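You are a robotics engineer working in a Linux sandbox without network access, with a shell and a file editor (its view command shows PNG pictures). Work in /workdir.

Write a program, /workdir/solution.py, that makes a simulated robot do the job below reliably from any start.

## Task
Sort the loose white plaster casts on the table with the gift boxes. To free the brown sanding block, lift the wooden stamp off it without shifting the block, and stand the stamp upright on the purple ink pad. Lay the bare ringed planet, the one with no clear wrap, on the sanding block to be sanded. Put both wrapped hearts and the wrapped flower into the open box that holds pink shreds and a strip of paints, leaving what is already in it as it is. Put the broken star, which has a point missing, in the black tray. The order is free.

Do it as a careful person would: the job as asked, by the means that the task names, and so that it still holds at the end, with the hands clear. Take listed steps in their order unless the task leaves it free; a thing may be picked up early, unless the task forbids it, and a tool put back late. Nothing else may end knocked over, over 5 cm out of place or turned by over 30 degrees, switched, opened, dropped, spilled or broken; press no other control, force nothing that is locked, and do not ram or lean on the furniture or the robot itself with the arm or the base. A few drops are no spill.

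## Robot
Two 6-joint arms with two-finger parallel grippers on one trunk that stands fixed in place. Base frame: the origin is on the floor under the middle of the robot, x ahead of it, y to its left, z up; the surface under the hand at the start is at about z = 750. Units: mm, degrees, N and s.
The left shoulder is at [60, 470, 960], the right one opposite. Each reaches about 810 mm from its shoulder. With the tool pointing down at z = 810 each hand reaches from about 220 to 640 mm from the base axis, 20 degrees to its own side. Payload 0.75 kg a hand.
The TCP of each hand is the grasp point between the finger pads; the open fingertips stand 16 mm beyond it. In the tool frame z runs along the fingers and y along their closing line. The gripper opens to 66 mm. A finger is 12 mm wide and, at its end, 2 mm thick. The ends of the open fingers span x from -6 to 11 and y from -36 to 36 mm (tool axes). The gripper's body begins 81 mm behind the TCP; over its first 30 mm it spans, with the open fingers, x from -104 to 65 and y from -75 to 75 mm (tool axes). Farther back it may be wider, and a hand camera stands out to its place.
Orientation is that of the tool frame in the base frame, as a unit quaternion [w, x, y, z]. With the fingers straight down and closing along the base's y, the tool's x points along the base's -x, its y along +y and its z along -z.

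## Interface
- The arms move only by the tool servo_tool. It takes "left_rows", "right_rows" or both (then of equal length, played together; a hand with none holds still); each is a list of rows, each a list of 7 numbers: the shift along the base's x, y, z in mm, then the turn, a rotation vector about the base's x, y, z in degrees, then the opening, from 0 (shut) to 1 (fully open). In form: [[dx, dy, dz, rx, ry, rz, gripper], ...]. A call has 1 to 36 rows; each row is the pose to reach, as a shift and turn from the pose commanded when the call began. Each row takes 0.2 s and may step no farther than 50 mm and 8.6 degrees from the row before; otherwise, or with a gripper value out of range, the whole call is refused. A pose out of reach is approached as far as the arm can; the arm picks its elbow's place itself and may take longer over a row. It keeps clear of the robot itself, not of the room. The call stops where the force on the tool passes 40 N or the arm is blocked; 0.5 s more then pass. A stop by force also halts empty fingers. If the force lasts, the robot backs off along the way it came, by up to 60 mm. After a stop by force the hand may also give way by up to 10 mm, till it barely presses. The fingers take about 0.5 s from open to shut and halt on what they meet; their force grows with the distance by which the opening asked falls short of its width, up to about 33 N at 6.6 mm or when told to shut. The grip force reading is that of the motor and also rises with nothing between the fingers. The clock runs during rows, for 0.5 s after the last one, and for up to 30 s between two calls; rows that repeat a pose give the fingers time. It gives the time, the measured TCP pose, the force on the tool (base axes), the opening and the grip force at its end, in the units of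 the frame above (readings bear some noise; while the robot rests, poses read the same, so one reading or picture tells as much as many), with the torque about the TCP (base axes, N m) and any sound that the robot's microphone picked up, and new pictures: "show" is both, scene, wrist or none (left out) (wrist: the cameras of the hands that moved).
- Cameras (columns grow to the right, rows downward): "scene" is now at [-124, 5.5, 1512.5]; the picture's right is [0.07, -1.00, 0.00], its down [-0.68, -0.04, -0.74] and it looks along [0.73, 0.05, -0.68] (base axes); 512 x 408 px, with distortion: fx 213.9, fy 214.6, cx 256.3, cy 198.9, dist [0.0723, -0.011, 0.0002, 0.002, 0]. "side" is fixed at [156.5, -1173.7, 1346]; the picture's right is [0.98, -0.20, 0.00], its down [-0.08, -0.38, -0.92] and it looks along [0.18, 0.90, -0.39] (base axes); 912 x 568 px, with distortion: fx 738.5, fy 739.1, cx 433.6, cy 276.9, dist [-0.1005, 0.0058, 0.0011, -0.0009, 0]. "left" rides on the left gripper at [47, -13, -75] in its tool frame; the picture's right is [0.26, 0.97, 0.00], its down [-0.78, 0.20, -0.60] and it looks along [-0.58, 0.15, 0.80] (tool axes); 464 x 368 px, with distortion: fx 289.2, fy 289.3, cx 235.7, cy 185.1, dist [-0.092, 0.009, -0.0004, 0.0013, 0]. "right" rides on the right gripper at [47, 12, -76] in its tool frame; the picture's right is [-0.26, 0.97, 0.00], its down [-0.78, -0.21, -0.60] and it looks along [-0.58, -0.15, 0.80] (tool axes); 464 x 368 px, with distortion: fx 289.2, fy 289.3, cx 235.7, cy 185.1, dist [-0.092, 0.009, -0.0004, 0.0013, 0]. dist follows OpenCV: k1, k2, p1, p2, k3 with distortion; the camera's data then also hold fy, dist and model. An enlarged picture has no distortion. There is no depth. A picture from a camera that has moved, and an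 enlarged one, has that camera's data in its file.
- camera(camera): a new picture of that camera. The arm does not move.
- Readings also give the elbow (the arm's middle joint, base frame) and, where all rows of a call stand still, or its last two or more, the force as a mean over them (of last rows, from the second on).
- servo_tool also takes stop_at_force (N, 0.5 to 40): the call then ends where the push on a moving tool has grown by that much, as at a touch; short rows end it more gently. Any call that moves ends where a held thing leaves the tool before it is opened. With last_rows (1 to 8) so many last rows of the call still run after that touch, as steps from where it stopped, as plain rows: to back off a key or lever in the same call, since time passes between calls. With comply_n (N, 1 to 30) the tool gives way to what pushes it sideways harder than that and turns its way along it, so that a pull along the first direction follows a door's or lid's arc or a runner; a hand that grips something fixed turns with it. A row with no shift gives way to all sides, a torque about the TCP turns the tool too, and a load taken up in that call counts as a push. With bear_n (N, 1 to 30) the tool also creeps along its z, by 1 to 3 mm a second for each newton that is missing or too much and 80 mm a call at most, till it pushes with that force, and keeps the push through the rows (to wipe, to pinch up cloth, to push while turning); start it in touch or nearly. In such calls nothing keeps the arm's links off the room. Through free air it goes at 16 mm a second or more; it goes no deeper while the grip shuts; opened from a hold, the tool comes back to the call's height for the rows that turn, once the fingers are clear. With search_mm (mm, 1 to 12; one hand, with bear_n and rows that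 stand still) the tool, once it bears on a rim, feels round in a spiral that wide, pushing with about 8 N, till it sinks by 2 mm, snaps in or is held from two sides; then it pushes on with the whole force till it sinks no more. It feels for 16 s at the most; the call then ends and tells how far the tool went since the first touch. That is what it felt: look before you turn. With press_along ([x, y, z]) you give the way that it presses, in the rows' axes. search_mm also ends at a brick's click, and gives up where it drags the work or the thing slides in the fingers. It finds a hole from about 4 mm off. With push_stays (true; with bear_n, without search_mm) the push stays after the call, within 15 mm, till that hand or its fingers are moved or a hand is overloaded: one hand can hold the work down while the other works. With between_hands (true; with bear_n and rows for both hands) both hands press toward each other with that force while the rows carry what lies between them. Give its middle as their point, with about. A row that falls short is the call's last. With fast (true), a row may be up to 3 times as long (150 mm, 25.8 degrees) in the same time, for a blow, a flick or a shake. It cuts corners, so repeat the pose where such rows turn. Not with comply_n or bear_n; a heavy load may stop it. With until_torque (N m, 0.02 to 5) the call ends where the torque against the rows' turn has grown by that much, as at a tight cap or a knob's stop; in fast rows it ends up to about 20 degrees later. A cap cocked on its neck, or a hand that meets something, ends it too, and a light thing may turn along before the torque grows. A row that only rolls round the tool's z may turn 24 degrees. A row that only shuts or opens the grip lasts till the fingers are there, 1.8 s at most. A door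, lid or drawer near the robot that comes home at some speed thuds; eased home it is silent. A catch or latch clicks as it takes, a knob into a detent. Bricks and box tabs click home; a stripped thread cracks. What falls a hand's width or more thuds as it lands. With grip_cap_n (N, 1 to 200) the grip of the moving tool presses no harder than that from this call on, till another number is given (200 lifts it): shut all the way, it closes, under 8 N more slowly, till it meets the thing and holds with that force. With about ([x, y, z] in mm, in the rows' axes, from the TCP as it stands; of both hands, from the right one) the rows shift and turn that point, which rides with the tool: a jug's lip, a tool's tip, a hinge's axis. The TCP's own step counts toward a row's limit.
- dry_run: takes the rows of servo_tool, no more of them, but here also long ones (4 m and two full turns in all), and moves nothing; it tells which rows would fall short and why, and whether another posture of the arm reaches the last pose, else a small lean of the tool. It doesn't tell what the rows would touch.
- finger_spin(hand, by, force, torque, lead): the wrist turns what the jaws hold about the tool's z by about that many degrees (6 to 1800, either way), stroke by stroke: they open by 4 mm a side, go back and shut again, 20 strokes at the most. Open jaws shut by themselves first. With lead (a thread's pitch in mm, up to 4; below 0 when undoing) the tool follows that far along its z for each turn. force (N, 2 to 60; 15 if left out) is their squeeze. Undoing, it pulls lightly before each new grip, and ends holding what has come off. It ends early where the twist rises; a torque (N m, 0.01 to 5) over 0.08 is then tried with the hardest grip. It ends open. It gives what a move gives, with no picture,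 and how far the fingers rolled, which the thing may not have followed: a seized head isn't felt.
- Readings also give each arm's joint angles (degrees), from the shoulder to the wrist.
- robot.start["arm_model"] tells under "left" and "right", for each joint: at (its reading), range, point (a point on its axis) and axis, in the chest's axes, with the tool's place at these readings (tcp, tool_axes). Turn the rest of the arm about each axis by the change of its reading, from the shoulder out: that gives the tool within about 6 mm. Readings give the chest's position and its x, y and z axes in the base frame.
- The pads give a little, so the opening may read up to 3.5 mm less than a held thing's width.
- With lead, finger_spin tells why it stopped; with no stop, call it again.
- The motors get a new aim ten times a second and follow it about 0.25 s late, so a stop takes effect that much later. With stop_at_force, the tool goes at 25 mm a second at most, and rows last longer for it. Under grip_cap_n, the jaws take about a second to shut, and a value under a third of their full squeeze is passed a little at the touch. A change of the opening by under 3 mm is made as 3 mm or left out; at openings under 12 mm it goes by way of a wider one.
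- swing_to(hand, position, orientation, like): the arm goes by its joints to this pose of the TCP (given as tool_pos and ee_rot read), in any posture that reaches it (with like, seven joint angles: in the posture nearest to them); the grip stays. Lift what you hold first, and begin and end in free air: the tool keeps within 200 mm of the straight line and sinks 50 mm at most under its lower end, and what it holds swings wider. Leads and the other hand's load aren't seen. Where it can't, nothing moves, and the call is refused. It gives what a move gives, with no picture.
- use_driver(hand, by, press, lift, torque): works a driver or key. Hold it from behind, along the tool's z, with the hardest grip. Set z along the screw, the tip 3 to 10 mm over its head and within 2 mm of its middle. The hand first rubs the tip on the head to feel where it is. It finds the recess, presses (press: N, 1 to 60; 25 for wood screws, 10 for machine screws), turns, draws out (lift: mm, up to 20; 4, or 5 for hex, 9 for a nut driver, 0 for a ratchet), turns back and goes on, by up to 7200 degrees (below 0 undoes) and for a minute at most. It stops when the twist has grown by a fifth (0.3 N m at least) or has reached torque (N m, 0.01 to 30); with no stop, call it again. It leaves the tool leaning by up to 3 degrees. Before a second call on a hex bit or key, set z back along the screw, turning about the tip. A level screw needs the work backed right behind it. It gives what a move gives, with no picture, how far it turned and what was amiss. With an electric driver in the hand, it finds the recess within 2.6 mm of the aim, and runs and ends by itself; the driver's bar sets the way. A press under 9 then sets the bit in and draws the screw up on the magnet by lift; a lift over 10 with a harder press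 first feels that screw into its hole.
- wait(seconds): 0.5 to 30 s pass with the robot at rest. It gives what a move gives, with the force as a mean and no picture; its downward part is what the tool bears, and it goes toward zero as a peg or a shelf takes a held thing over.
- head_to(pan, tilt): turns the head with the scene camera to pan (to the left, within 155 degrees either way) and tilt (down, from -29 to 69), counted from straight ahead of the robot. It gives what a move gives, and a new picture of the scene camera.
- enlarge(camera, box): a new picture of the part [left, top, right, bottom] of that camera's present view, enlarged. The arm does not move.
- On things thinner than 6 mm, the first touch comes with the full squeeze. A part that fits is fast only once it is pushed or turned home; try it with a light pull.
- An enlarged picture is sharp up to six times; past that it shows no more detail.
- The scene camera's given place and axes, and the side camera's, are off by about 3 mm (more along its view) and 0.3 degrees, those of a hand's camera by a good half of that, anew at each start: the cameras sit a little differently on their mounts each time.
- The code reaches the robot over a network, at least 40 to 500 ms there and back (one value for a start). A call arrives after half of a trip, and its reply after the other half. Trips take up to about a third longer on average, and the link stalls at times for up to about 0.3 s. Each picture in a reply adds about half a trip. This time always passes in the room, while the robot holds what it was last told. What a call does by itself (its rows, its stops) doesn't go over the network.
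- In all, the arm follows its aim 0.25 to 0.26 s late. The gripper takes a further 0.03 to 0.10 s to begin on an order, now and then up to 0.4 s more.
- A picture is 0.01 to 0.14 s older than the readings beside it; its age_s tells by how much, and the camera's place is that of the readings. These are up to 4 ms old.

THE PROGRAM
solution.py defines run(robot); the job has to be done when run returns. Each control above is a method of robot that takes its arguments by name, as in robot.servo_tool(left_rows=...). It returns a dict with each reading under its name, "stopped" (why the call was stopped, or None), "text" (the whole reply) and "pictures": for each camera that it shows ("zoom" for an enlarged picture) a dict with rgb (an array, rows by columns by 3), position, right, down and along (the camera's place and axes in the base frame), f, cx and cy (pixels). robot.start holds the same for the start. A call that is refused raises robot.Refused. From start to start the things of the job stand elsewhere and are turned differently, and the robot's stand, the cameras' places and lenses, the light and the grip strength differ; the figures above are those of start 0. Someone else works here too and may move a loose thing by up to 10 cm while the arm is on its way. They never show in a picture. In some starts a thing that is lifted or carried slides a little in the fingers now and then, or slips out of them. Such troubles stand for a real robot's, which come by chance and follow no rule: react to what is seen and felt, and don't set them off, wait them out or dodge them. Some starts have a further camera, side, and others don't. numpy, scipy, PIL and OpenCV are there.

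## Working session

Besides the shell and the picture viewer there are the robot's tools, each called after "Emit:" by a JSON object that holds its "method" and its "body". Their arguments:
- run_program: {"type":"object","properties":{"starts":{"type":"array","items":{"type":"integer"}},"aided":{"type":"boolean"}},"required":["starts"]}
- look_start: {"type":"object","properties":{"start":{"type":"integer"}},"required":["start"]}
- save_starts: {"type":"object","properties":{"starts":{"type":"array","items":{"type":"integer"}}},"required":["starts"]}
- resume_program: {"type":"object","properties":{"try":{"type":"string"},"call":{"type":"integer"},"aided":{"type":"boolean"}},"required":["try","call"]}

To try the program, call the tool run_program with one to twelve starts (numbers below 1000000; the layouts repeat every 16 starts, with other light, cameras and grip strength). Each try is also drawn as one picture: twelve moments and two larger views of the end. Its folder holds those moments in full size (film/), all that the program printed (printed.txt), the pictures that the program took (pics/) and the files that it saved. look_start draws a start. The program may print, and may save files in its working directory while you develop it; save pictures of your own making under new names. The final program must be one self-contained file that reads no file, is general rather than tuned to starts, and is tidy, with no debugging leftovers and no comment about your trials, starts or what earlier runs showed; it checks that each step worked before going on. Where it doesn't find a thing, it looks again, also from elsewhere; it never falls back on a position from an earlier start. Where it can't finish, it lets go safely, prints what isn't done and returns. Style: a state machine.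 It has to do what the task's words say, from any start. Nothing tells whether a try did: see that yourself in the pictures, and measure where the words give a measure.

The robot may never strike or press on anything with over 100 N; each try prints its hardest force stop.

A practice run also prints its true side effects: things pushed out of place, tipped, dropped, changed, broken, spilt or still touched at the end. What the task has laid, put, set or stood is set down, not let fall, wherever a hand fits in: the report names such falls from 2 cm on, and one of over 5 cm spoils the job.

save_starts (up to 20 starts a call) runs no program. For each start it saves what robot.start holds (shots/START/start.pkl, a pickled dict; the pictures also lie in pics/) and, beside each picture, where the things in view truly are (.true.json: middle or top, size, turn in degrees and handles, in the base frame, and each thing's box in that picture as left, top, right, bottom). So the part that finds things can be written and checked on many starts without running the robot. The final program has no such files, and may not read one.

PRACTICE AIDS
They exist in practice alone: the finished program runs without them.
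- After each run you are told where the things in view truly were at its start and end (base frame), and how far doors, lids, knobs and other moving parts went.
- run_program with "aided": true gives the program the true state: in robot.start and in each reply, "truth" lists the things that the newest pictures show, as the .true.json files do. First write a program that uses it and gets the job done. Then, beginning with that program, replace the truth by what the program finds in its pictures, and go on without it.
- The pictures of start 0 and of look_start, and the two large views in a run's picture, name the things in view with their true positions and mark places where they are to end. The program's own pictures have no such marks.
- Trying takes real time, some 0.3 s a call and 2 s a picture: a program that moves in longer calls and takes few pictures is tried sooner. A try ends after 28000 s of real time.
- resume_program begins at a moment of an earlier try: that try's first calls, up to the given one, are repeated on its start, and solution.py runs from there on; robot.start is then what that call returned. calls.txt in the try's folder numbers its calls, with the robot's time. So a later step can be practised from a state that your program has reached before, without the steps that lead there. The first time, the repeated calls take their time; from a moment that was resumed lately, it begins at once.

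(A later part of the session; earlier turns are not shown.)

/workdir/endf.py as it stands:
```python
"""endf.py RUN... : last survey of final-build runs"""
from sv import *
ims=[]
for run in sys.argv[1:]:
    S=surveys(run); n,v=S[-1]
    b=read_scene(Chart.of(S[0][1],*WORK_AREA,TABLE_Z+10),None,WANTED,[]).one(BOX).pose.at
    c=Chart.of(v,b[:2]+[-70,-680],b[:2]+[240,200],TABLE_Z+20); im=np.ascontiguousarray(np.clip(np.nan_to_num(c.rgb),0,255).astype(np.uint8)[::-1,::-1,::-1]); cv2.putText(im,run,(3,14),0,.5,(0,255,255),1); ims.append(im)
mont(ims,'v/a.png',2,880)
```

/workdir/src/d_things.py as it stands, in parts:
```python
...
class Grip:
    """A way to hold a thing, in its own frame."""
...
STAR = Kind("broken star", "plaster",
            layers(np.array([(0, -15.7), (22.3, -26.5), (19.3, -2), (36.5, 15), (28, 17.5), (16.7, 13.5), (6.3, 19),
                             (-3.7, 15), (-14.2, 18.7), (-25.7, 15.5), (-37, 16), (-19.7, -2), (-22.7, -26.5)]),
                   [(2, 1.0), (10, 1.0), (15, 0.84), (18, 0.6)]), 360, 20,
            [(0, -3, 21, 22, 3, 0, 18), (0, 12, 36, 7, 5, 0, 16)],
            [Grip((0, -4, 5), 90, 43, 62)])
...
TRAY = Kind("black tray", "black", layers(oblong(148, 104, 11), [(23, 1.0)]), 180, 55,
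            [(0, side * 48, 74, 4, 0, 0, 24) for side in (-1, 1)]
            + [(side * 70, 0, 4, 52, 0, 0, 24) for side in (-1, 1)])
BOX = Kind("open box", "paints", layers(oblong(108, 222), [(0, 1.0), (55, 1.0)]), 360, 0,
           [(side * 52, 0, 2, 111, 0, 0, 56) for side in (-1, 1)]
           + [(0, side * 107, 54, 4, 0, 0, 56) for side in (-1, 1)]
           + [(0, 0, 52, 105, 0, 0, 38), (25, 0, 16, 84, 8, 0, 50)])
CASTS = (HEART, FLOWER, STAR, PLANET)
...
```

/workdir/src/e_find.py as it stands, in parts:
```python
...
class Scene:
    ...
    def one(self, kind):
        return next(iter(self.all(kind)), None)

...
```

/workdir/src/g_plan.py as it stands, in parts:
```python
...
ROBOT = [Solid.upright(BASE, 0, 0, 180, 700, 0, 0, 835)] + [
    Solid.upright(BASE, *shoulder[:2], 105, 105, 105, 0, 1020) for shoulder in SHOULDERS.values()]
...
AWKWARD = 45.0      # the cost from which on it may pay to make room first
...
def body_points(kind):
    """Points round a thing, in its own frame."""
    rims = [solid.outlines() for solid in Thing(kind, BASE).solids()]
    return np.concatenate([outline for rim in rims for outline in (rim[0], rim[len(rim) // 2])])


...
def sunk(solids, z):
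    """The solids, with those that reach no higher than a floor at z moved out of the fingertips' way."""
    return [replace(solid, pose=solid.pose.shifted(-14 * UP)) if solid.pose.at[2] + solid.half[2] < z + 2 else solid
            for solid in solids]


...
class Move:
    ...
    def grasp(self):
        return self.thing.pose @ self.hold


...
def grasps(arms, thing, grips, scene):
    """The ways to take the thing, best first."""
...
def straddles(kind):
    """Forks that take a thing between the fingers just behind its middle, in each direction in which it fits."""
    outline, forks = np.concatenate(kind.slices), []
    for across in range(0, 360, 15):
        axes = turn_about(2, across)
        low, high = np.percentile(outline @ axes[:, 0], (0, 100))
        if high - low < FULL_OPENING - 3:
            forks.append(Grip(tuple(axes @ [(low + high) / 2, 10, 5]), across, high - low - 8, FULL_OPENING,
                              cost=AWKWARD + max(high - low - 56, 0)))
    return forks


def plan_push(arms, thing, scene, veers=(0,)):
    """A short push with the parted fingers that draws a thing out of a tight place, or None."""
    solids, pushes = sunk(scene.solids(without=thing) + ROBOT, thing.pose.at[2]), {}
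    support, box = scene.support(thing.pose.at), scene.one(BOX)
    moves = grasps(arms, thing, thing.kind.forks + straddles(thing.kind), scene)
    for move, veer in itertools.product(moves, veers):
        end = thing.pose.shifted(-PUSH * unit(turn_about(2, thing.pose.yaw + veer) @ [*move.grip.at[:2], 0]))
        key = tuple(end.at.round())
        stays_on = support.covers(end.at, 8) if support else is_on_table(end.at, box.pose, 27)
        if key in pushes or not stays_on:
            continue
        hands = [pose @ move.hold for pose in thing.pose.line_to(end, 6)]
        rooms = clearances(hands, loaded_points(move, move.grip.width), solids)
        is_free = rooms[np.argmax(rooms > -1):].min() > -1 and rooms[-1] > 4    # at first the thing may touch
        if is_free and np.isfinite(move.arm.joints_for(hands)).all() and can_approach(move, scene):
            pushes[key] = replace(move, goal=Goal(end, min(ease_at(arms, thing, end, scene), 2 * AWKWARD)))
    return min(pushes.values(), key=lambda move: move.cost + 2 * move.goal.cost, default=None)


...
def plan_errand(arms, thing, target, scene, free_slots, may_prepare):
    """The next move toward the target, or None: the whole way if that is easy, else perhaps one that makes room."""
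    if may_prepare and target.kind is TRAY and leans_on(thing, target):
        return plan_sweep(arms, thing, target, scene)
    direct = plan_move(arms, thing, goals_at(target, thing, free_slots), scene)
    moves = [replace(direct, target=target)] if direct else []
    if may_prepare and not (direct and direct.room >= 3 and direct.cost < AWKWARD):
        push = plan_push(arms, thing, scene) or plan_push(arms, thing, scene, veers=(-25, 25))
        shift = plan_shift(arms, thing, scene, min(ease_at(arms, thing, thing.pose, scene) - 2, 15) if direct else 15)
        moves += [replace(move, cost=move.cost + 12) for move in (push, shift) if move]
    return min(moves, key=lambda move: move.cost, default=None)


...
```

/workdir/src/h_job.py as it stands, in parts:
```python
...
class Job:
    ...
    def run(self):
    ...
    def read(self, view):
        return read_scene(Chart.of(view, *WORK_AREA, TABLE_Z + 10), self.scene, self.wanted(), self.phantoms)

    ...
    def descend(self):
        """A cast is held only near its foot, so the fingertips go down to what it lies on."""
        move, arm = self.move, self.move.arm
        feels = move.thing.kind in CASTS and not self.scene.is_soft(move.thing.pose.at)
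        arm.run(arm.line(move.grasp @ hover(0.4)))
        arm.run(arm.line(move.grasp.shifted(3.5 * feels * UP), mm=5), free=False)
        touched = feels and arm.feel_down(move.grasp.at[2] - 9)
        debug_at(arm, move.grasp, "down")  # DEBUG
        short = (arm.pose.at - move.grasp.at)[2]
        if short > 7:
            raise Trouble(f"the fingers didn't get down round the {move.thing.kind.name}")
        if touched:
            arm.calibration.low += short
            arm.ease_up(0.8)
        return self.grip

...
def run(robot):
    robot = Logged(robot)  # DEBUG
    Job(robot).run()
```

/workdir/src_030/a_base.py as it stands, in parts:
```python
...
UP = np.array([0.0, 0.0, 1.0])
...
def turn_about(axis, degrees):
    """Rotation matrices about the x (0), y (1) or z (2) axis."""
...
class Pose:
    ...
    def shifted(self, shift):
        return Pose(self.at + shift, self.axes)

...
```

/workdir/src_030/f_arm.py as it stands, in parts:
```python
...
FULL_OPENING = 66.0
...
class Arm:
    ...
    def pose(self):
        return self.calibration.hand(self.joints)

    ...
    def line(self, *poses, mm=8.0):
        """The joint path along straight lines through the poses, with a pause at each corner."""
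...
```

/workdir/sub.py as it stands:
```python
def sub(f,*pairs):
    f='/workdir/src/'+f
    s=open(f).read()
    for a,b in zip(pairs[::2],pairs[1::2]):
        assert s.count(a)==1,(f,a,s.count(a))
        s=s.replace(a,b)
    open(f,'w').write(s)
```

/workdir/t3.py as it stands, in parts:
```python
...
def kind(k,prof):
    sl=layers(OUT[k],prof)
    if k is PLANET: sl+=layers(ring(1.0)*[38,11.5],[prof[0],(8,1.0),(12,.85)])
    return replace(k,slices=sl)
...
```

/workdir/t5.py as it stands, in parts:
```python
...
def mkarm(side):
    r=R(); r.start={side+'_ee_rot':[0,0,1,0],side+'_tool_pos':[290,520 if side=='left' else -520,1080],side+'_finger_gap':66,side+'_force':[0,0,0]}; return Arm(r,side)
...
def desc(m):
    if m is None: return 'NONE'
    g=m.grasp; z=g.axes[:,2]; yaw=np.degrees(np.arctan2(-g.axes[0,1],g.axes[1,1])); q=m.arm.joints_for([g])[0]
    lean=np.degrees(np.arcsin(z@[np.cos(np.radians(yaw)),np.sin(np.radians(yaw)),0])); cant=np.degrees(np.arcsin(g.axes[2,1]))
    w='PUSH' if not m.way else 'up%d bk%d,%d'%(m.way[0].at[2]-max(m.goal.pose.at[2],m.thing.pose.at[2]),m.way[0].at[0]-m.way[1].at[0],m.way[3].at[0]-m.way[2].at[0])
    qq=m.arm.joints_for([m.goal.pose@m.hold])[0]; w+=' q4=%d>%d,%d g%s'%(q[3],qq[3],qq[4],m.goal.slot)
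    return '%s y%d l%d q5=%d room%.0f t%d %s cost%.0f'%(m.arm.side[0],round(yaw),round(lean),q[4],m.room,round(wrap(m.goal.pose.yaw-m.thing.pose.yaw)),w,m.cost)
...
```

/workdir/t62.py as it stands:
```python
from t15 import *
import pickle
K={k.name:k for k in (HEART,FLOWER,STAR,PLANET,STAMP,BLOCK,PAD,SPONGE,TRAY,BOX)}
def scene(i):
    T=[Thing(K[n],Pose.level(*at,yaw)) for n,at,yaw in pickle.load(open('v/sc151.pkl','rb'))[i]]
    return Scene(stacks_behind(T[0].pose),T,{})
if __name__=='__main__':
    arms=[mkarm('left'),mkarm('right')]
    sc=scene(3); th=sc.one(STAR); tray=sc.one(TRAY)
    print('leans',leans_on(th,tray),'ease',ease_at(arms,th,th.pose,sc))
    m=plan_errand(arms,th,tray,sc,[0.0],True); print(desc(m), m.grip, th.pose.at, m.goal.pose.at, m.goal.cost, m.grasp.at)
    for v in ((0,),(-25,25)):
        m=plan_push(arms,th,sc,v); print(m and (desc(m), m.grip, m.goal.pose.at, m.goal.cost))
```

```bash
cd /workdir; cp -r src src_035; cat > /tmp/e.py <<'E'
from sub import sub
sub('g_plan.py','''    """Forks that take a thing between the fingers just behind its middle, in each direction in which it fits."""
    outline, forks = np.concatenate(kind.slices), []
    for across in range(0, 360, 15):
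        axes = turn_about(2, across)
        low, high = np.percentile(outline @ axes[:, 0], (0, 100))
        if high - low < FULL_OPENING - 3:
''','''    """Forks that catch a thing just behind its widest part, in each direction in which it fits between them."""
    outline, forks = np.concatenate(kind.slices), []
    for across in range(0, 360, 15):
        axes = turn_about(2, across)
        aside, behind, _ = (outline @ axes).T
        low, high, abreast = aside.min(), aside.max(), aside[np.abs(behind) < 15]
        if high - low < FULL_OPENING - 3 and abreast.min() < low + 4 and abreast.max() > high - 4:
''','''def plan_push(arms, thing, scene, veers=(0,)):
    """A short push with the parted fingers that draws a thing out of a tight place, or None."""
    solids, pushes = sunk(scene.solids(without=thing) + ROBOT, thing.pose.at[2]), {}
    support, box = scene.support(thing.pose.at), scene.one(BOX)
    moves = grasps(arms, thing, thing.kind.forks + straddles(thing.kind), scene)
    for move, veer''','''def pokes(arms, thing, scene):
    """The ways to stand the nearly shut fingers behind a thing, on any side of it."""
    rim, forks = body_points(thing.kind), []
    for across in range(0, 360, 30):
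        axes = turn_about(2, across)
        aside, behind, _ = (rim @ axes).T
        at = axes @ [0, behind[np.abs(aside) < 22].max() + 13, 5]
        forks.append(Grip(tuple(at), across, 18, 18, cost=AWKWARD))
    moves = grasps(arms, replace(thing), forks, scene)      # as a copy, the thing itself counts as in the way
    return [replace(move, thing=thing) for move in moves]


def best_push(moves, veers, arms, thing, scene):
    """Of the short pushes from these places of the fingers, the one that frees the thing best, or None."""
    solids, pushes = sunk(scene.solids(without=thing) + ROBOT, thing.pose.at[2]), {}
    support, box = scene.support(thing.pose.at), scene.one(BOX)
    for move, veer''','''    return min(pushes.values(), key=lambda move: move.cost + 2 * move.goal.cost, default=None)
''','''    return min(pushes.values(), key=push_cost, default=None)


def push_cost(move):
    return move.cost + 2 * move.goal.cost


def plan_push(arms, thing, scene):
    """A short push that brings a thing out of a tight place, or None: between the fingers, else from behind."""
    forks = grasps(arms, thing, thing.kind.forks + straddles(thing.kind), scene)
    push = best_push(forks, (0,), arms, thing, scene) or best_push(forks, (-25, 25), arms, thing, scene)
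    if push and push.goal.cost < AWKWARD:
        return push
    poke = best_push(pokes(arms, thing, scene), (0,), arms, thing, scene)
    return min(filter(None, (push, poke)), key=push_cost, default=None)
''','''        push = plan_push(arms, thing, scene) or plan_push(arms, thing, scene, veers=(-25, 25))
''','''        push = plan_push(arms, thing, scene)
''')
sub('h_job.py','''        move, arm = self.move, self.move.arm
        arm.run(arm.line(move.grasp.shifted(38 * UP)))
''','''        move, arm = self.move, self.move.arm
        arm.failures.append(move.grasp)     # should another push be needed, it had better be a different one
        arm.run(arm.line(move.grasp.shifted(38 * UP)))
''')
E
PYTHONPATH=. python3 /tmp/e.py; cat t56.py | head -30; cat > t63.py <<'E'
from t62 import *
arms=[mkarm('left'),mkarm('right')]
for k in CASTS: print(k.name,[g.across for g in straddles(k)])
sc=scene(3); th=sc.one(STAR); tray=sc.one(TRAY); t0=time.time()
m=plan_errand(arms,th,tray,sc,[0.0],True); print(desc(m), m.grip, th.pose.at, m.goal.pose.at, m.goal.cost, m.grasp.at,time.time()-t0)
E
timeout 100 python3 t63.py
```

```text
# offline: synthetic layouts
from t45 import *
def synth(seed):
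    r=np.random.default_rng(seed); sc=scene_of(7); b=sc.one(BOX).pose.at
    new=np.array([r.choice([282,282,332,382,432,432,482]),r.choice([-21,29,29,79,129,179,229,229,279]),750.])
    T=[replace(t,pose=t.pose.shifted(new-b)) for t in sc.things if t.kind in (BOX,BLOCK,PAD,SPONGE,STAMP,PLANET) or t.pose.at[2]>770]
    sc=Scene(stacks_behind(T[0].pose.shifted(new-T[0].pose.at)),T,{})
    for k,xr,yr in ((TRAY,(148,190),(-525,-495)),(HEART,(-15,35),(160,285)),(FLOWER,(-5,35),(230,370)),(STAR,(-10,105),(-660,-500))):
        for _ in range(500):
            t=Thing(k,Pose.level(new[0]+r.uniform(*xr),new[1]+r.uniform(*yr),750,r.uniform(-180,180)))
            pts=t.pose.to_base(body_points(k))
            if min(so.distance(pts).min() for so in sc.solids())>8 and sc.support(t.pose.at) is None: break
        sc.things.append(t)
    sc.things=[replace(t,pose=t.pose.nudged(np.r_[r.normal(0,1.2,2),0,0,0,r.normal(0,2.5)])) if t.kind is not BOX else t for t in sc.things]
    job=mkjob(sc)
    for arm in job.arms: arm.calibration.state[:9]=r.normal(0,[1,1,1.2,3,2,3,4,4,2])
    return job
if __name__=='__main__':
  for seed in range(int(sys.argv[1]),int(sys.argv[2])):
    job=synth(seed); b=job.scene.one(BOX).pose.at; t0=time.time(); o=whole(job)
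    left=['%s %s y%d'%(t.kind.name,(t.pose.at-b)[:2].round(),t.pose.yaw) for t,_ in job.errands()]
    bad=[x for x in o if float(x.split('cost')[1].split()[0])>50 or int(re.search(r'room(-?\d+)',x).group(1))<3]
    print(seed,b[:2],'%.0fs'%(time.time()-t0),len(o),'LEFT '+str(left) if left else 'ok',' | '.join(x[:75] for x in bad),flush=True)
heart [0, 15, 30, 45, 60, 75, 90, 105, 120, 135, 150, 165, 180, 195, 210, 225, 240, 255, 270, 285, 300, 315, 330, 345]
flower [0, 15, 30, 45, 60, 75, 90, 105, 120, 135, 150, 165, 180, 195, 210, 225, 240, 255, 270, 285, 300, 315, 330, 345]
broken star [105, 285]
planet [45, 60, 75, 90, 105, 120, 135, 225, 240, 255, 270, 285, 300, 315]
r y93 l-16 q5=44 room4 t0 PUSH q4=-22>-23,42 gNone cost63 Grip(at=(np.float64(48.903926402016154), np.float64(-8.983505540095023e-15), np.float64(5.0)), across=270, width=18, opening=18, depth=12.0, cost=45.0) [ 437.5 -476.   750. ] [ 439.2 -508.   750. ] 0.2158245804459716 [ 434.7 -422.6  767.3] 0.9065587520599365
```

```bash
cd /workdir && cmp solution.py v/final_035.py && echo same; diff -r src src_035 | head -200; wc -l solution.py
```

```text
same
diff -r src/g_plan.py src_035/g_plan.py
305c305
<     """Forks that catch a thing just behind its widest part, in each direction in which it fits between them."""
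---
>     """Forks that take a thing between the fingers just behind its middle, in each direction in which it fits."""
309,311c309,310
<         aside, behind, _ = (outline @ axes).T
<         low, high, abreast = aside.min(), aside.max(), aside[np.abs(behind) < 15]
<         if high - low < FULL_OPENING - 3 and abreast.min() < low + 4 and abreast.max() > high - 4:
---
>         low, high = np.percentile(outline @ axes[:, 0], (0, 100))
>         if high - low < FULL_OPENING - 3:
317,330c316,317
< def pokes(arms, thing, scene):
<     """The ways to stand the nearly shut fingers behind a thing, on any side of it."""
<     rim, forks = body_points(thing.kind), []
<     for across in range(0, 360, 30):
<         axes = turn_about(2, across)
<         aside, behind, _ = (rim @ axes).T
<         at = axes @ [0, behind[np.abs(aside) < 22].max() + 13, 5]
<         forks.append(Grip(tuple(at), across, 18, 18, cost=AWKWARD))
<     moves = grasps(arms, replace(thing), forks, scene)      # as a copy, the thing itself counts as in the way
<     return [replace(move, thing=thing) for move in moves]
< 
< 
< def best_push(moves, veers, arms, thing, scene):
<     """Of the short pushes from these places of the fingers, the one that frees the thing best, or None."""
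---
> def plan_push(arms, thing, scene, veers=(0,)):
>     """A short push with the parted fingers that draws a thing out of a tight place, or None."""
332a320
>     moves = grasps(arms, thing, thing.kind.forks + straddles(thing.kind), scene)
344,358c332
<     return min(pushes.values(), key=push_cost, default=None)
< 
< 
< def push_cost(move):
<     return move.cost + 2 * move.goal.cost
< 
< 
< def plan_push(arms, thing, scene):
<     """A short push that brings a thing out of a tight place, or None: between the fingers, else from behind."""
<     forks = grasps(arms, thing, thing.kind.forks + straddles(thing.kind), scene)
<     push = best_push(forks, (0,), arms, thing, scene) or best_push(forks, (-25, 25), arms, thing, scene)
<     if push and push.goal.cost < AWKWARD:
<         return push
<     poke = best_push(pokes(arms, thing, scene), (0,), arms, thing, scene)
<     return min(filter(None, (push, poke)), key=push_cost, default=None)
---
>     return min(pushes.values(), key=lambda move: move.cost + 2 * move.goal.cost, default=None)
400c374
<         push = plan_push(arms, thing, scene)
---
>         push = plan_push(arms, thing, scene) or plan_push(arms, thing, scene, veers=(-25, 25))
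diff -r src/h_job.py src_035/h_job.py
234d233
<         arm.failures.append(move.grasp)     # should another push be needed, it had better be a different one
1738 solution.py
```

```bash
cd /workdir && python3 build.py final && awk 'length>120' solution.py | head; grep -n -i "truth\|debug\|imwrite\|open(" solution.py | head; python3 -c "import ast;ast.parse(open('solution.py').read())"; sed -n 295,410p src/g_plan.py; sed -n 195,260p src/h_job.py; ls -d 037* runs/037* 2>/dev/null
```

```text
1765 lines


def ease_at(arms, thing, pose, scene):
    """The cost of the best grasp if the thing lay in that pose."""
    moved = replace(thing, pose=pose)
    moves = grasps(arms, moved, thing.kind.grips, scene.replaced(thing, moved))
    return moves[0].cost if moves else np.inf


def straddles(kind):
    """Forks that catch a thing just behind its widest part, in each direction in which it fits between them."""
    outline, forks = np.concatenate(kind.slices), []
    for across in range(0, 360, 15):
        axes = turn_about(2, across)
        aside, behind, _ = (outline @ axes).T
        low, high, abreast = aside.min(), aside.max(), aside[np.abs(behind) < 15]
        if high - low < FULL_OPENING - 3 and abreast.min() < low + 4 and abreast.max() > high - 4:
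            forks.append(Grip(tuple(axes @ [(low + high) / 2, 10, 5]), across, high - low - 8, FULL_OPENING,
                              cost=AWKWARD + max(high - low - 56, 0)))
    return forks


def pokes(arms, thing, scene):
    """The ways to stand the nearly shut fingers behind a thing, on any side of it."""
    rim, forks = body_points(thing.kind), []
    for across in range(0, 360, 30):
        axes = turn_about(2, across)
        aside, behind, _ = (rim @ axes).T
        at = axes @ [0, behind[np.abs(aside) < 22].max() + 13, 5]
        forks.append(Grip(tuple(at), across, 18, 18, cost=AWKWARD))
    moves = grasps(arms, replace(thing), forks, scene)      # as a copy, the thing itself counts as in the way
    return [replace(move, thing=thing) for move in moves]


def best_push(moves, veers, arms, thing, scene):
    """Of the short pushes from these places of the fingers, the one that frees the thing best, or None."""
    solids, pushes = sunk(scene.solids(without=thing) + ROBOT, thing.pose.at[2]), {}
    support, box = scene.support(thing.pose.at), scene.one(BOX)
    for move, veer in itertools.product(moves, veers):
        end = thing.pose.shifted(-PUSH * unit(turn_about(2, thing.pose.yaw + veer) @ [*move.grip.at[:2], 0]))
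        key = tuple(end.at.round())
        stays_on = support.covers(end.at, 8) if support else is_on_table(end.at, box.pose, 27)
        if key in pushes or not stays_on:
            continue
        hands = [pose @ move.hold for pose in thing.pose.line_to(end, 6)]
        rooms = clearances(hands, loaded_points(move, move.grip.width), solids)
        is_free = rooms[np.argmax(rooms > -1):].min() > -1 and rooms[-1] > 4    # at first the thing may touch
        if is_free and np.isfinite(move.arm.joints_for(hands)).all() and can_approach(move, scene):
            pushes[key] = replace(move, goal=Goal(end, min(ease_at(arms, thing, end, scene), 2 * AWKWARD)))
    return min(pushes.values(), key=push_cost, default=None)


def push_cost(move):
    return move.cost + 2 * move.goal.cost


def plan_push(arms, thing, scene):
    """A short push that brings a thing out of a tight place, or None: between the fingers, else from behind."""
    forks = grasps(arms, thing, thing.kind.forks + straddles(thing.kind), scene)
    push = best_push(forks, (0,), arms, thing, scene) or best_push(forks, (-25, 25), arms, thing, scene)
    if push and push.goal.cost < AWKWARD:
        return push
    poke = best_push(pokes(arms, thing, scene), (0,), arms, thing, scene)
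    return min(filter(None, (push, poke)), key=push_cost, default=None)


def leans_on(thing, tray):
    """Whether the thing lies across the tray's wall."""
    points = thing.outlines()[0]
    return any(tray.covers(point, 8) for point in points) and not all(tray.covers(point) for point in points)


def plan_sweep(arms, thing, tray, scene):
    """A stroke just above the tray's rim that pushes a thing off it, to the side on which it mostly lies; or None."""
    along = unit((tray.pose.at - thing.pose.at) * [1, 1, 0]) * (1 if tray.covers(thing.pose.at, 4) else -1)
    behind = thing.pose.to_local([*(thing.pose.at - 52 * along)[:2], TABLE_Z + TRAY.height + 8])
    square, end = np.degrees(np.arctan2(behind[1], behind[0])) + 90, thing.pose.shifted(70 * along)
    forks = [Grip(tuple(behind), square + skew, 18, 18, cost=abs(skew) / 6) for skew in range(-90, 90, 15)]
    for move in grasps(arms, thing, forks, scene)[:20]:
        hands = [pose @ move.hold for pose in thing.pose.line_to(end, 6)]
        is_free = clearances(hands, hand_points(move.grip.width), scene.solids(without=thing)).min() > 1
        if is_free and np.isfinite(move.arm.joints_for(hands)).all() and can_approach(move, scene):
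            return replace(move, goal=Goal(end))
    return None


def plan_shift(arms, thing, scene, most):
    """A short carry to a spot on the table from which it costs less than `most` to take the thing, or None."""
    x, y, _ = scene.one(BOX).pose.at
    solids, goals = scene.solids(without=thing), []
    for by, turn in itertools.product((-90, -45, 0, 45, 90), (-60, -30, 0, 30, 60)):
        pose = Pose.level(x + 15, np.clip(thing.pose.at[1] + by, y - 680, y + 300), TABLE_Z, thing.pose.yaw + turn)
        if min(solid.distance(pose.at + 10 * UP) for solid in solids) > 55:
            goals.append(Goal(pose, 2 * ease_at(arms, thing, pose, scene) + 0.02 * abs(by)))
    goals = [goal for goal in goals if goal.cost < 2 * most]
    return plan_move(arms, thing, goals, scene) if goals else None


def plan_errand(arms, thing, target, scene, free_slots, may_prepare):
    """The next move toward the target, or None: the whole way if that is easy, else perhaps one that makes room."""
    if may_prepare and target.kind is TRAY and leans_on(thing, target):
        return plan_sweep(arms, thing, target, scene)
    direct = plan_move(arms, thing, goals_at(target, thing, free_slots), scene)
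    moves = [replace(direct, target=target)] if direct else []
    if may_prepare and not (direct and direct.room >= 3 and direct.cost < AWKWARD):
        push = plan_push(arms, thing, scene)
        shift = plan_shift(arms, thing, scene, min(ease_at(arms, thing, thing.pose, scene) - 2, 15) if direct else 15)
        moves += [replace(move, cost=move.cost + 12) for move in (push, shift) if move]
    return min(moves, key=lambda move: move.cost, default=None)


def release_opening(move, scene):
    """The widest opening for which there is room at the goal."""
    solids = sunk(scene.solids(without=move.thing), move.goal.pose.at[2])
    return max(np.linspace(move.grip.width + RELEASE, move.grip.opening, 4),
               key=lambda gap: (min(clearances([move.goal.pose @ move.hold], hand_points(gap), solids)[0], 5), gap))
                return self.approach
        return self.finish

    # ---- States: moving one thing ----

    def approach(self):
        arm = self.move.arm
        self.sighted = [thing for thing in self.sighted if thing is not self.move.thing]
        arm.set_fingers(self.move.grip.opening)
        arm.run(route(arm, self.move.grasp @ hover(), self.scene))
        return self.aim

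    def aim(self):
        thing = self.move.thing
        found = self.confirm(thing, self.scene.screens(thing.pose.at[2]))
        if not self.move.way:   # a fork stays square to the neighbour
            found = replace(found, pose=Pose(found.pose.at, thing.pose.axes))
        self.scene, self.move = self.scene.replaced(thing, found), replace(self.move, thing=found)
        return self.descend if self.move.way else self.push

    def descend(self):
        """A cast is held only near its foot, so the fingertips go down to what it lies on."""
        move, arm = self.move, self.move.arm
        feels = move.thing.kind in CASTS and not self.scene.is_soft(move.thing.pose.at)
        arm.run(arm.line(move.grasp @ hover(0.4)))
        arm.run(arm.line(move.grasp.shifted(3.5 * feels * UP), mm=5), free=False)
        touched = feels and arm.feel_down(move.grasp.at[2] - 9)
        debug_at(arm, move.grasp, "down")  # DEBUG
        short = (arm.pose.at - move.grasp.at)[2]
        if short > 7:
            raise Trouble(f"the fingers didn't get down round the {move.thing.kind.name}")
        if touched:
            arm.calibration.low += short
            arm.ease_up(0.8)
        return self.grip

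    def push(self):
        """Lowers the parted fingers straight down between the thing and its neighbour, and draws it away."""
        move, arm = self.move, self.move.arm
        arm.failures.append(move.grasp)     # should another push be needed, it had better be a different one
        arm.run(arm.line(move.grasp.shifted(38 * UP)))
        arm.run(arm.line(move.grasp.shifted(3 * UP), mm=4), free=False)
        debug_at(arm, move.grasp, "fork")  # DEBUG
        if (arm.pose.at - move.grasp.at)[2] > 9:
            raise Trouble(f"the fingers didn't get down behind the {move.thing.kind.name}")
        end = move.goal.pose.shifted(3 * UP) @ move.hold
        arm.run(arm.line(arm.pose.shifted(7 * unit(end.at - arm.pose.at))), free=False)
        arm.set_fingers(move.grip.width)
        arm.run(arm.line(end, mm=4), free=False)
        debug_at(arm, move.goal.pose @ move.hold, "pushed")  # DEBUG
        return self.release

    def grip(self):
        move, arm = self.move, self.move.arm
        arm.set_fingers(0)
        debug_at(arm, move.grasp, "shut")  # DEBUG
        if arm.gap < 3 and self.is_doubted(move.thing):
            self.phantoms.append(move.thing)
        if not 0.75 * move.grip.width < arm.gap < move.grip.width + 6:
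            raise Trouble(f"the fingers missed the {move.thing.kind.name}")
        self.held_gap = arm.gap
        return self.carry

    def carry(self):
        move, arm = self.move, self.move.arm
        now = arm.pose @ move.hold.inverse()
runs/037_start148
runs/037_start151
runs/037_start153
runs/037_start154
runs/037_start156
```

```bash
cd /workdir && ls; d=$(find . -maxdepth 3 -type d -name "037_start151" | head -1); echo $d; sed -n 105,135p $d/calls.txt | cut -c1-200; cat $d/printed.txt | tail -30
```

```text
V13.pkl
an1.py
an2.py
an3.py
an4.py
an5.py
an6.py
build.py
cal.pkl
dbg.py
debug.txt
dev.py
devlib.py
endf.py
endv.py
exp1.py
exp2.py
exp3.py
exp4.py
m1.py
m2.py
m3.py
mont.py
pf.py
pics
reg0.py
runs
shots
solution.py
src
src_018
src_021
src_023
src_027
src_030
src_035
start0
stuck1.pkl
stuck2.pkl
sub.py
sv.py
t1.py
t10.py
t11.py
t12.py
t13.py
t14.py
t15.py
t16.py
t17.py
t18.py
t19.py
t2.py
t20.py
t21.py
t22.py
t23.py
t24.py
t25.py
t26.py
t27.py
t28.py
t29.py
t3.py
t30.py
t31.py
t32.py
t33.py
t34.py
t35.py
t36.py
t37.py
t38.py
t39.py
t4.py
t40.py
t41.py
t42.py
t43.py
t44.py
t45.py
t46.py
t47.py
t48.py
t49.py
t5.py
t50.py
t51.py
t52.py
t53.py
t54.py
t55.py
t56.py
t57.py
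t58.py
t59.py
t6.py
t60.py
t61.py
t62.py
t63.py
t7.py
t8.py
t9.py
tab.py
tr.py
v
x1.py
x2.py
x3.py
x4.py
x5.py
x6.py
./runs/037_start151
105 213.5 s servo_tool
106 219.1 s servo_tool
107 219.5 s camera
108 222.0 s servo_tool
109 224.8 s servo_tool
110 226.0 s servo_tool
111 227.4 s servo_tool
112 230.1 s servo_tool
113 231.6 s servo_tool
114 234.2 s servo_tool
115 240.0 s servo_tool
116 240.3 s camera
117 240.8 s enlarge
118 241.2 s enlarge
119 241.6 s enlarge
120 242.1 s enlarge
121 246.4 s servo_tool
122 252.0 s servo_tool
123 252.3 s camera
124 254.7 s servo_tool
125 257.5 s servo_tool
126 258.7 s servo_tool
127 260.1 s servo_tool
128 262.5 s servo_tool
129 264.0 s servo_tool
130 266.6 s servo_tool
131 272.4 s servo_tool
132 272.7 s camera
133 273.1 s enlarge
134 273.6 s enlarge
135 274.1 s enlarge
Trouble in 'grip': the fingers missed the broken star
Not done: the broken star isn't at the black tray.
```

Emit:
{"method": "resume_program", "body": {"try": "037_start151", "call": 115}}

```text
start 151: the program ran to its end; ended at 1514 s after 685 calls; force stops 0; side effects: stock heart on the floor; stock heart was dropped, not set down; wrapped plaster heart was let fall 81 cm into its place; picture: runs/038_start151/film.png
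truly, at the start (base frame, mm): stamp middle [414.0, -270.0, 820.0], turned -90.0 degrees; ink pad middle [410.0, -176.0, 757.0], turned 0.0 degrees; wrapped plaster heart middle [413.0, 240.0, 760.0], turned -90.0 degrees; sample box top [382.0, 79.0, 753.0], turned -88.0 degrees; wrapped plaster flower middle [410.0, 312.0, 760.0], turned 4.0 degrees; wrapped plaster heart middle [413.0, -90.0, 793.0], turned -90.0 degrees; plaster planet middle [415.0, -350.0, 761.0], turned 0.0 degrees; sanding block middle [415.0, -270.0, 766.0], turned -90.0 degrees; broken plaster star middle [394.0, -459.0, 759.0], turned 93.0 degrees; black tray top [530.0, -420.0, 754.0], turned -89.0 degrees; sample box tuck flap middle [476.0, 82.0, 928.0], turned to 59.0 degrees (shut 0.0, open 90.0); sample box lid middle [456.0, 81.0, 855.0], turned to 115.0 degrees (shut 0.0, open 150.0); gift box lid middle [596.0, -234.0, 909.0], turned to -0.0 degrees (shut 0.0, open 150.0); gift box middle [597.0, -218.0, 892.0], turned -2.0 degrees; orange paint pot lid middle [409.0, 38.0, 797.0], turned to -0.0 degrees (shut 0.0, open 160.0); pink paint pot lid middle [410.0, 9.0, 797.0], turned to -0.0 degrees (shut 0.0, open 160.0)
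truly, at the end (base frame, mm): stamp middle [409.0, -176.0, 803.0], turned -153.0 degrees; ink pad middle [410.0, -176.0, 757.0], turned 0.0 degrees; wrapped plaster heart middle [238.0, 222.0, 10.0], turned -70.0 degrees; sample box top [381.0, 75.0, 753.0], turned -88.0 degrees; wrapped plaster flower middle [353.0, 112.0, 794.0], turned -21.0 degrees; wrapped plaster heart middle [355.0, -1.0, 796.0], turned -175.0 degrees; plaster planet middle [411.0, -259.0, 790.0], turned -74.0 degrees; sanding block middle [413.0, -270.0, 766.0], turned -90.0 degrees; broken plaster star middle [528.0, -415.0, 764.0], turned 171.0 degrees; black tray top [530.0, -420.0, 754.0], turned -89.0 degrees; gift box lid middle [573.0, 485.0, 965.0], turned to -0.0 degrees (shut 0.0, open 150.0); gift box middle [573.0, 501.0, 948.0], turned 0.0 degrees; gift box lid middle [592.0, 402.0, 965.0], turned to -0.0 degrees (shut 0.0, open 150.0); gift box lid middle [592.0, 498.0, 909.0], turned to -0.0 degrees (shut 0.0, open 150.0); gift box middle [592.0, 386.0, 948.0], turned 180.0 degrees; gift box middle [592.0, 514.0, 892.0], turned 1.0 degrees
truly, parts that move: sample box tuck flap turns from 0 (shut) to 90 (open) degrees: 59 at the start, 59 to 59.3 on the way, 59.1 at the end; sample box lid turns from 0 (shut) to 150 (open) degrees: 115 at the start, 115 to 116.9 on the way, 116.7 at the end; gift box lid turns from 0 (shut) to 150 (open) degrees: -0 at the start, -0 to -0 on the way, -0 at the end; orange paint pot lid turns from 0 (shut) to 160 (open) degrees: -0 at the start, -0 to -0 on the way, -0 at the end; pink paint pot lid turns from 0 (shut) to 160 (open) degrees: -0 at the start, -0 to -0 on the way, -0 at the end; gift box lid turns from 0 (shut) to 150 (open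) degrees: -0 at the start, -0 to -0 on the way, -0 at the end; gift box lid turns from 0 (shut) to 150 (open) degrees: -0 at the start, -0 to -0 on the way, -0 at the end; gift box lid turns from 0 (shut) to 150 (open) degrees: -0 at the start, -0 to -0 on the way, -0 at the end
Trouble in 'aim': the heart isn't where it was
Trouble in 'set_down': the heart doesn't get down to its place
Trouble in 'carry': the left arm was stopped: stopped in row 24 (left hand): the held thing left the tool; the commanded pose is now the measured one
Trouble in 'set_down': the heart doesn't get down to its place
Trouble in 'carry': the left arm was stopped: stopped in row 6 (left hand): the held thing left the tool; the commanded pose is now the measured one
Trouble in 'set_down': the heart doesn't get down to its place
Trouble in 'set_down': the heart doesn't get down to its place
Trouble in 'carry': the left arm was stopped: stopped in row 6 (left hand): the held thing left the tool; the commanded pose is now the measured one
Not done: a heart wasn't found; the heart isn't at the open box.
```

```bash
cd /workdir; ls runs/038_start151 | head; ls runs/038_start151/film
```

```text
calls.txt
film
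film.png
pics
printed.txt
solution.py
00_0s.png
01_104s.png
02_260s.png
03_454s.png
04_621s.png
05_799s.png
06_952s.png
07_1141s.png
08_1234s.png
09_1292s.png
10_1464s.png
11_1514s.png
```

View /workdir/runs/038_start151/film.png

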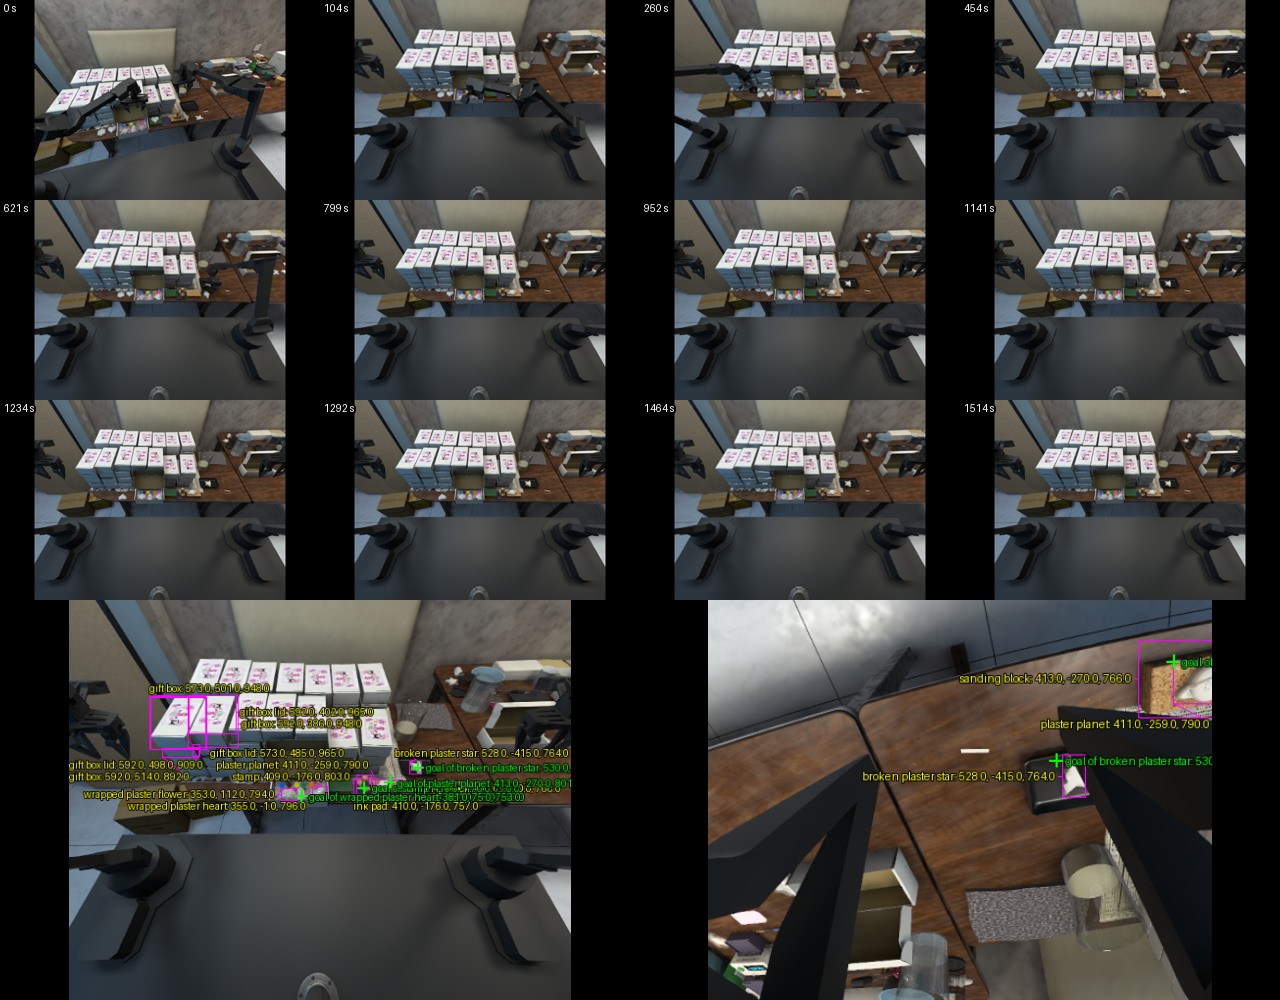

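```bash
cd /workdir && cp v/final_035.py solution.py && for d in runs/035_* runs/036_* runs/037_*; do cmp -s solution.py $d/solution.py && echo "same $d" || echo "DIFF $d"; done; python3 -c "import ast;ast.parse(open('solution.py').read());print('parses')"; timeout 40 python3 endf.py 037_start148 037_start153 037_start154 037_start156
```

```text
same runs/035_start150
same runs/035_start157
same runs/035_start158
same runs/035_start160
same runs/035_start162
same runs/036_start147
same runs/036_start149
same runs/036_start152
same runs/036_start155
same runs/036_start159
same runs/036_start161
same runs/037_start148
same runs/037_start151
same runs/037_start153
same runs/037_start154
same runs/037_start156
parses
```

View /workdir/v/a.png

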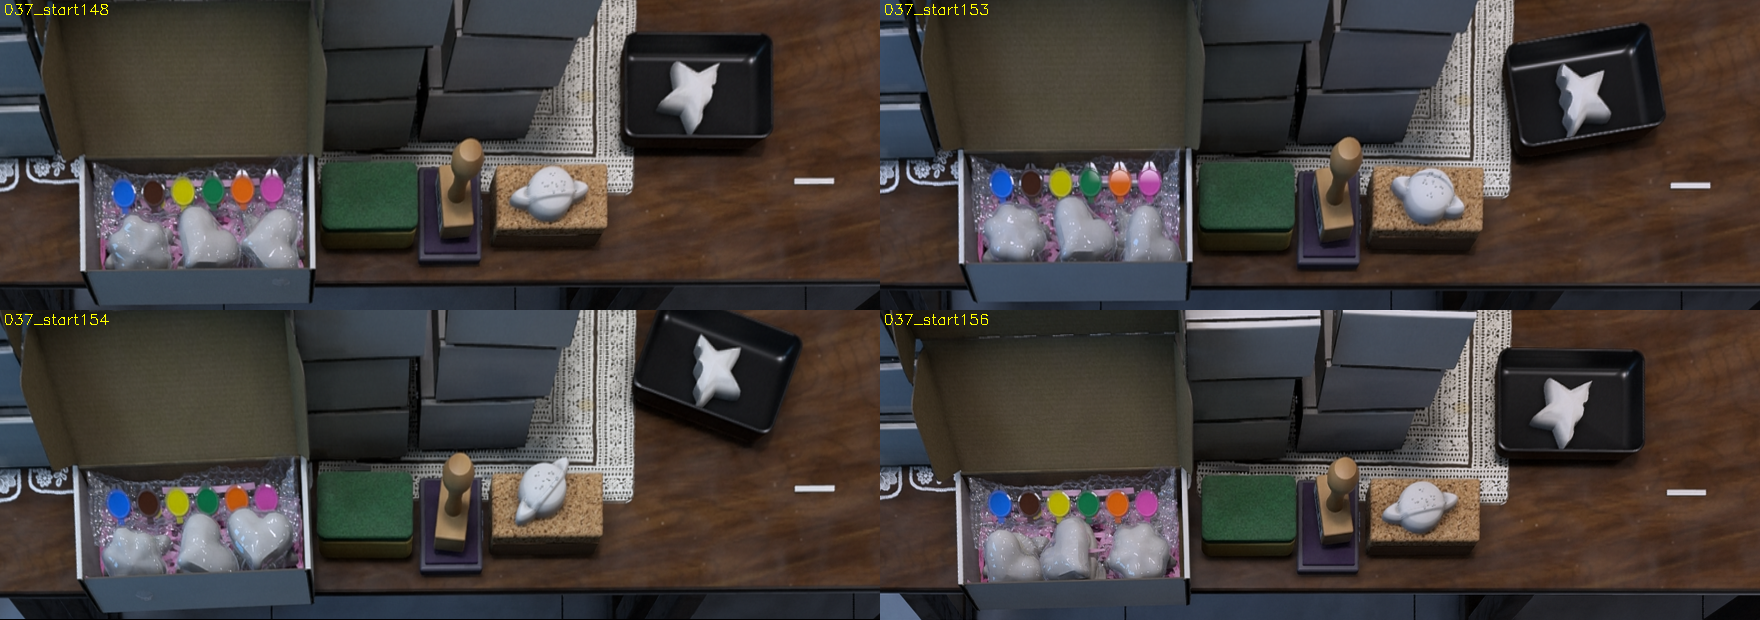

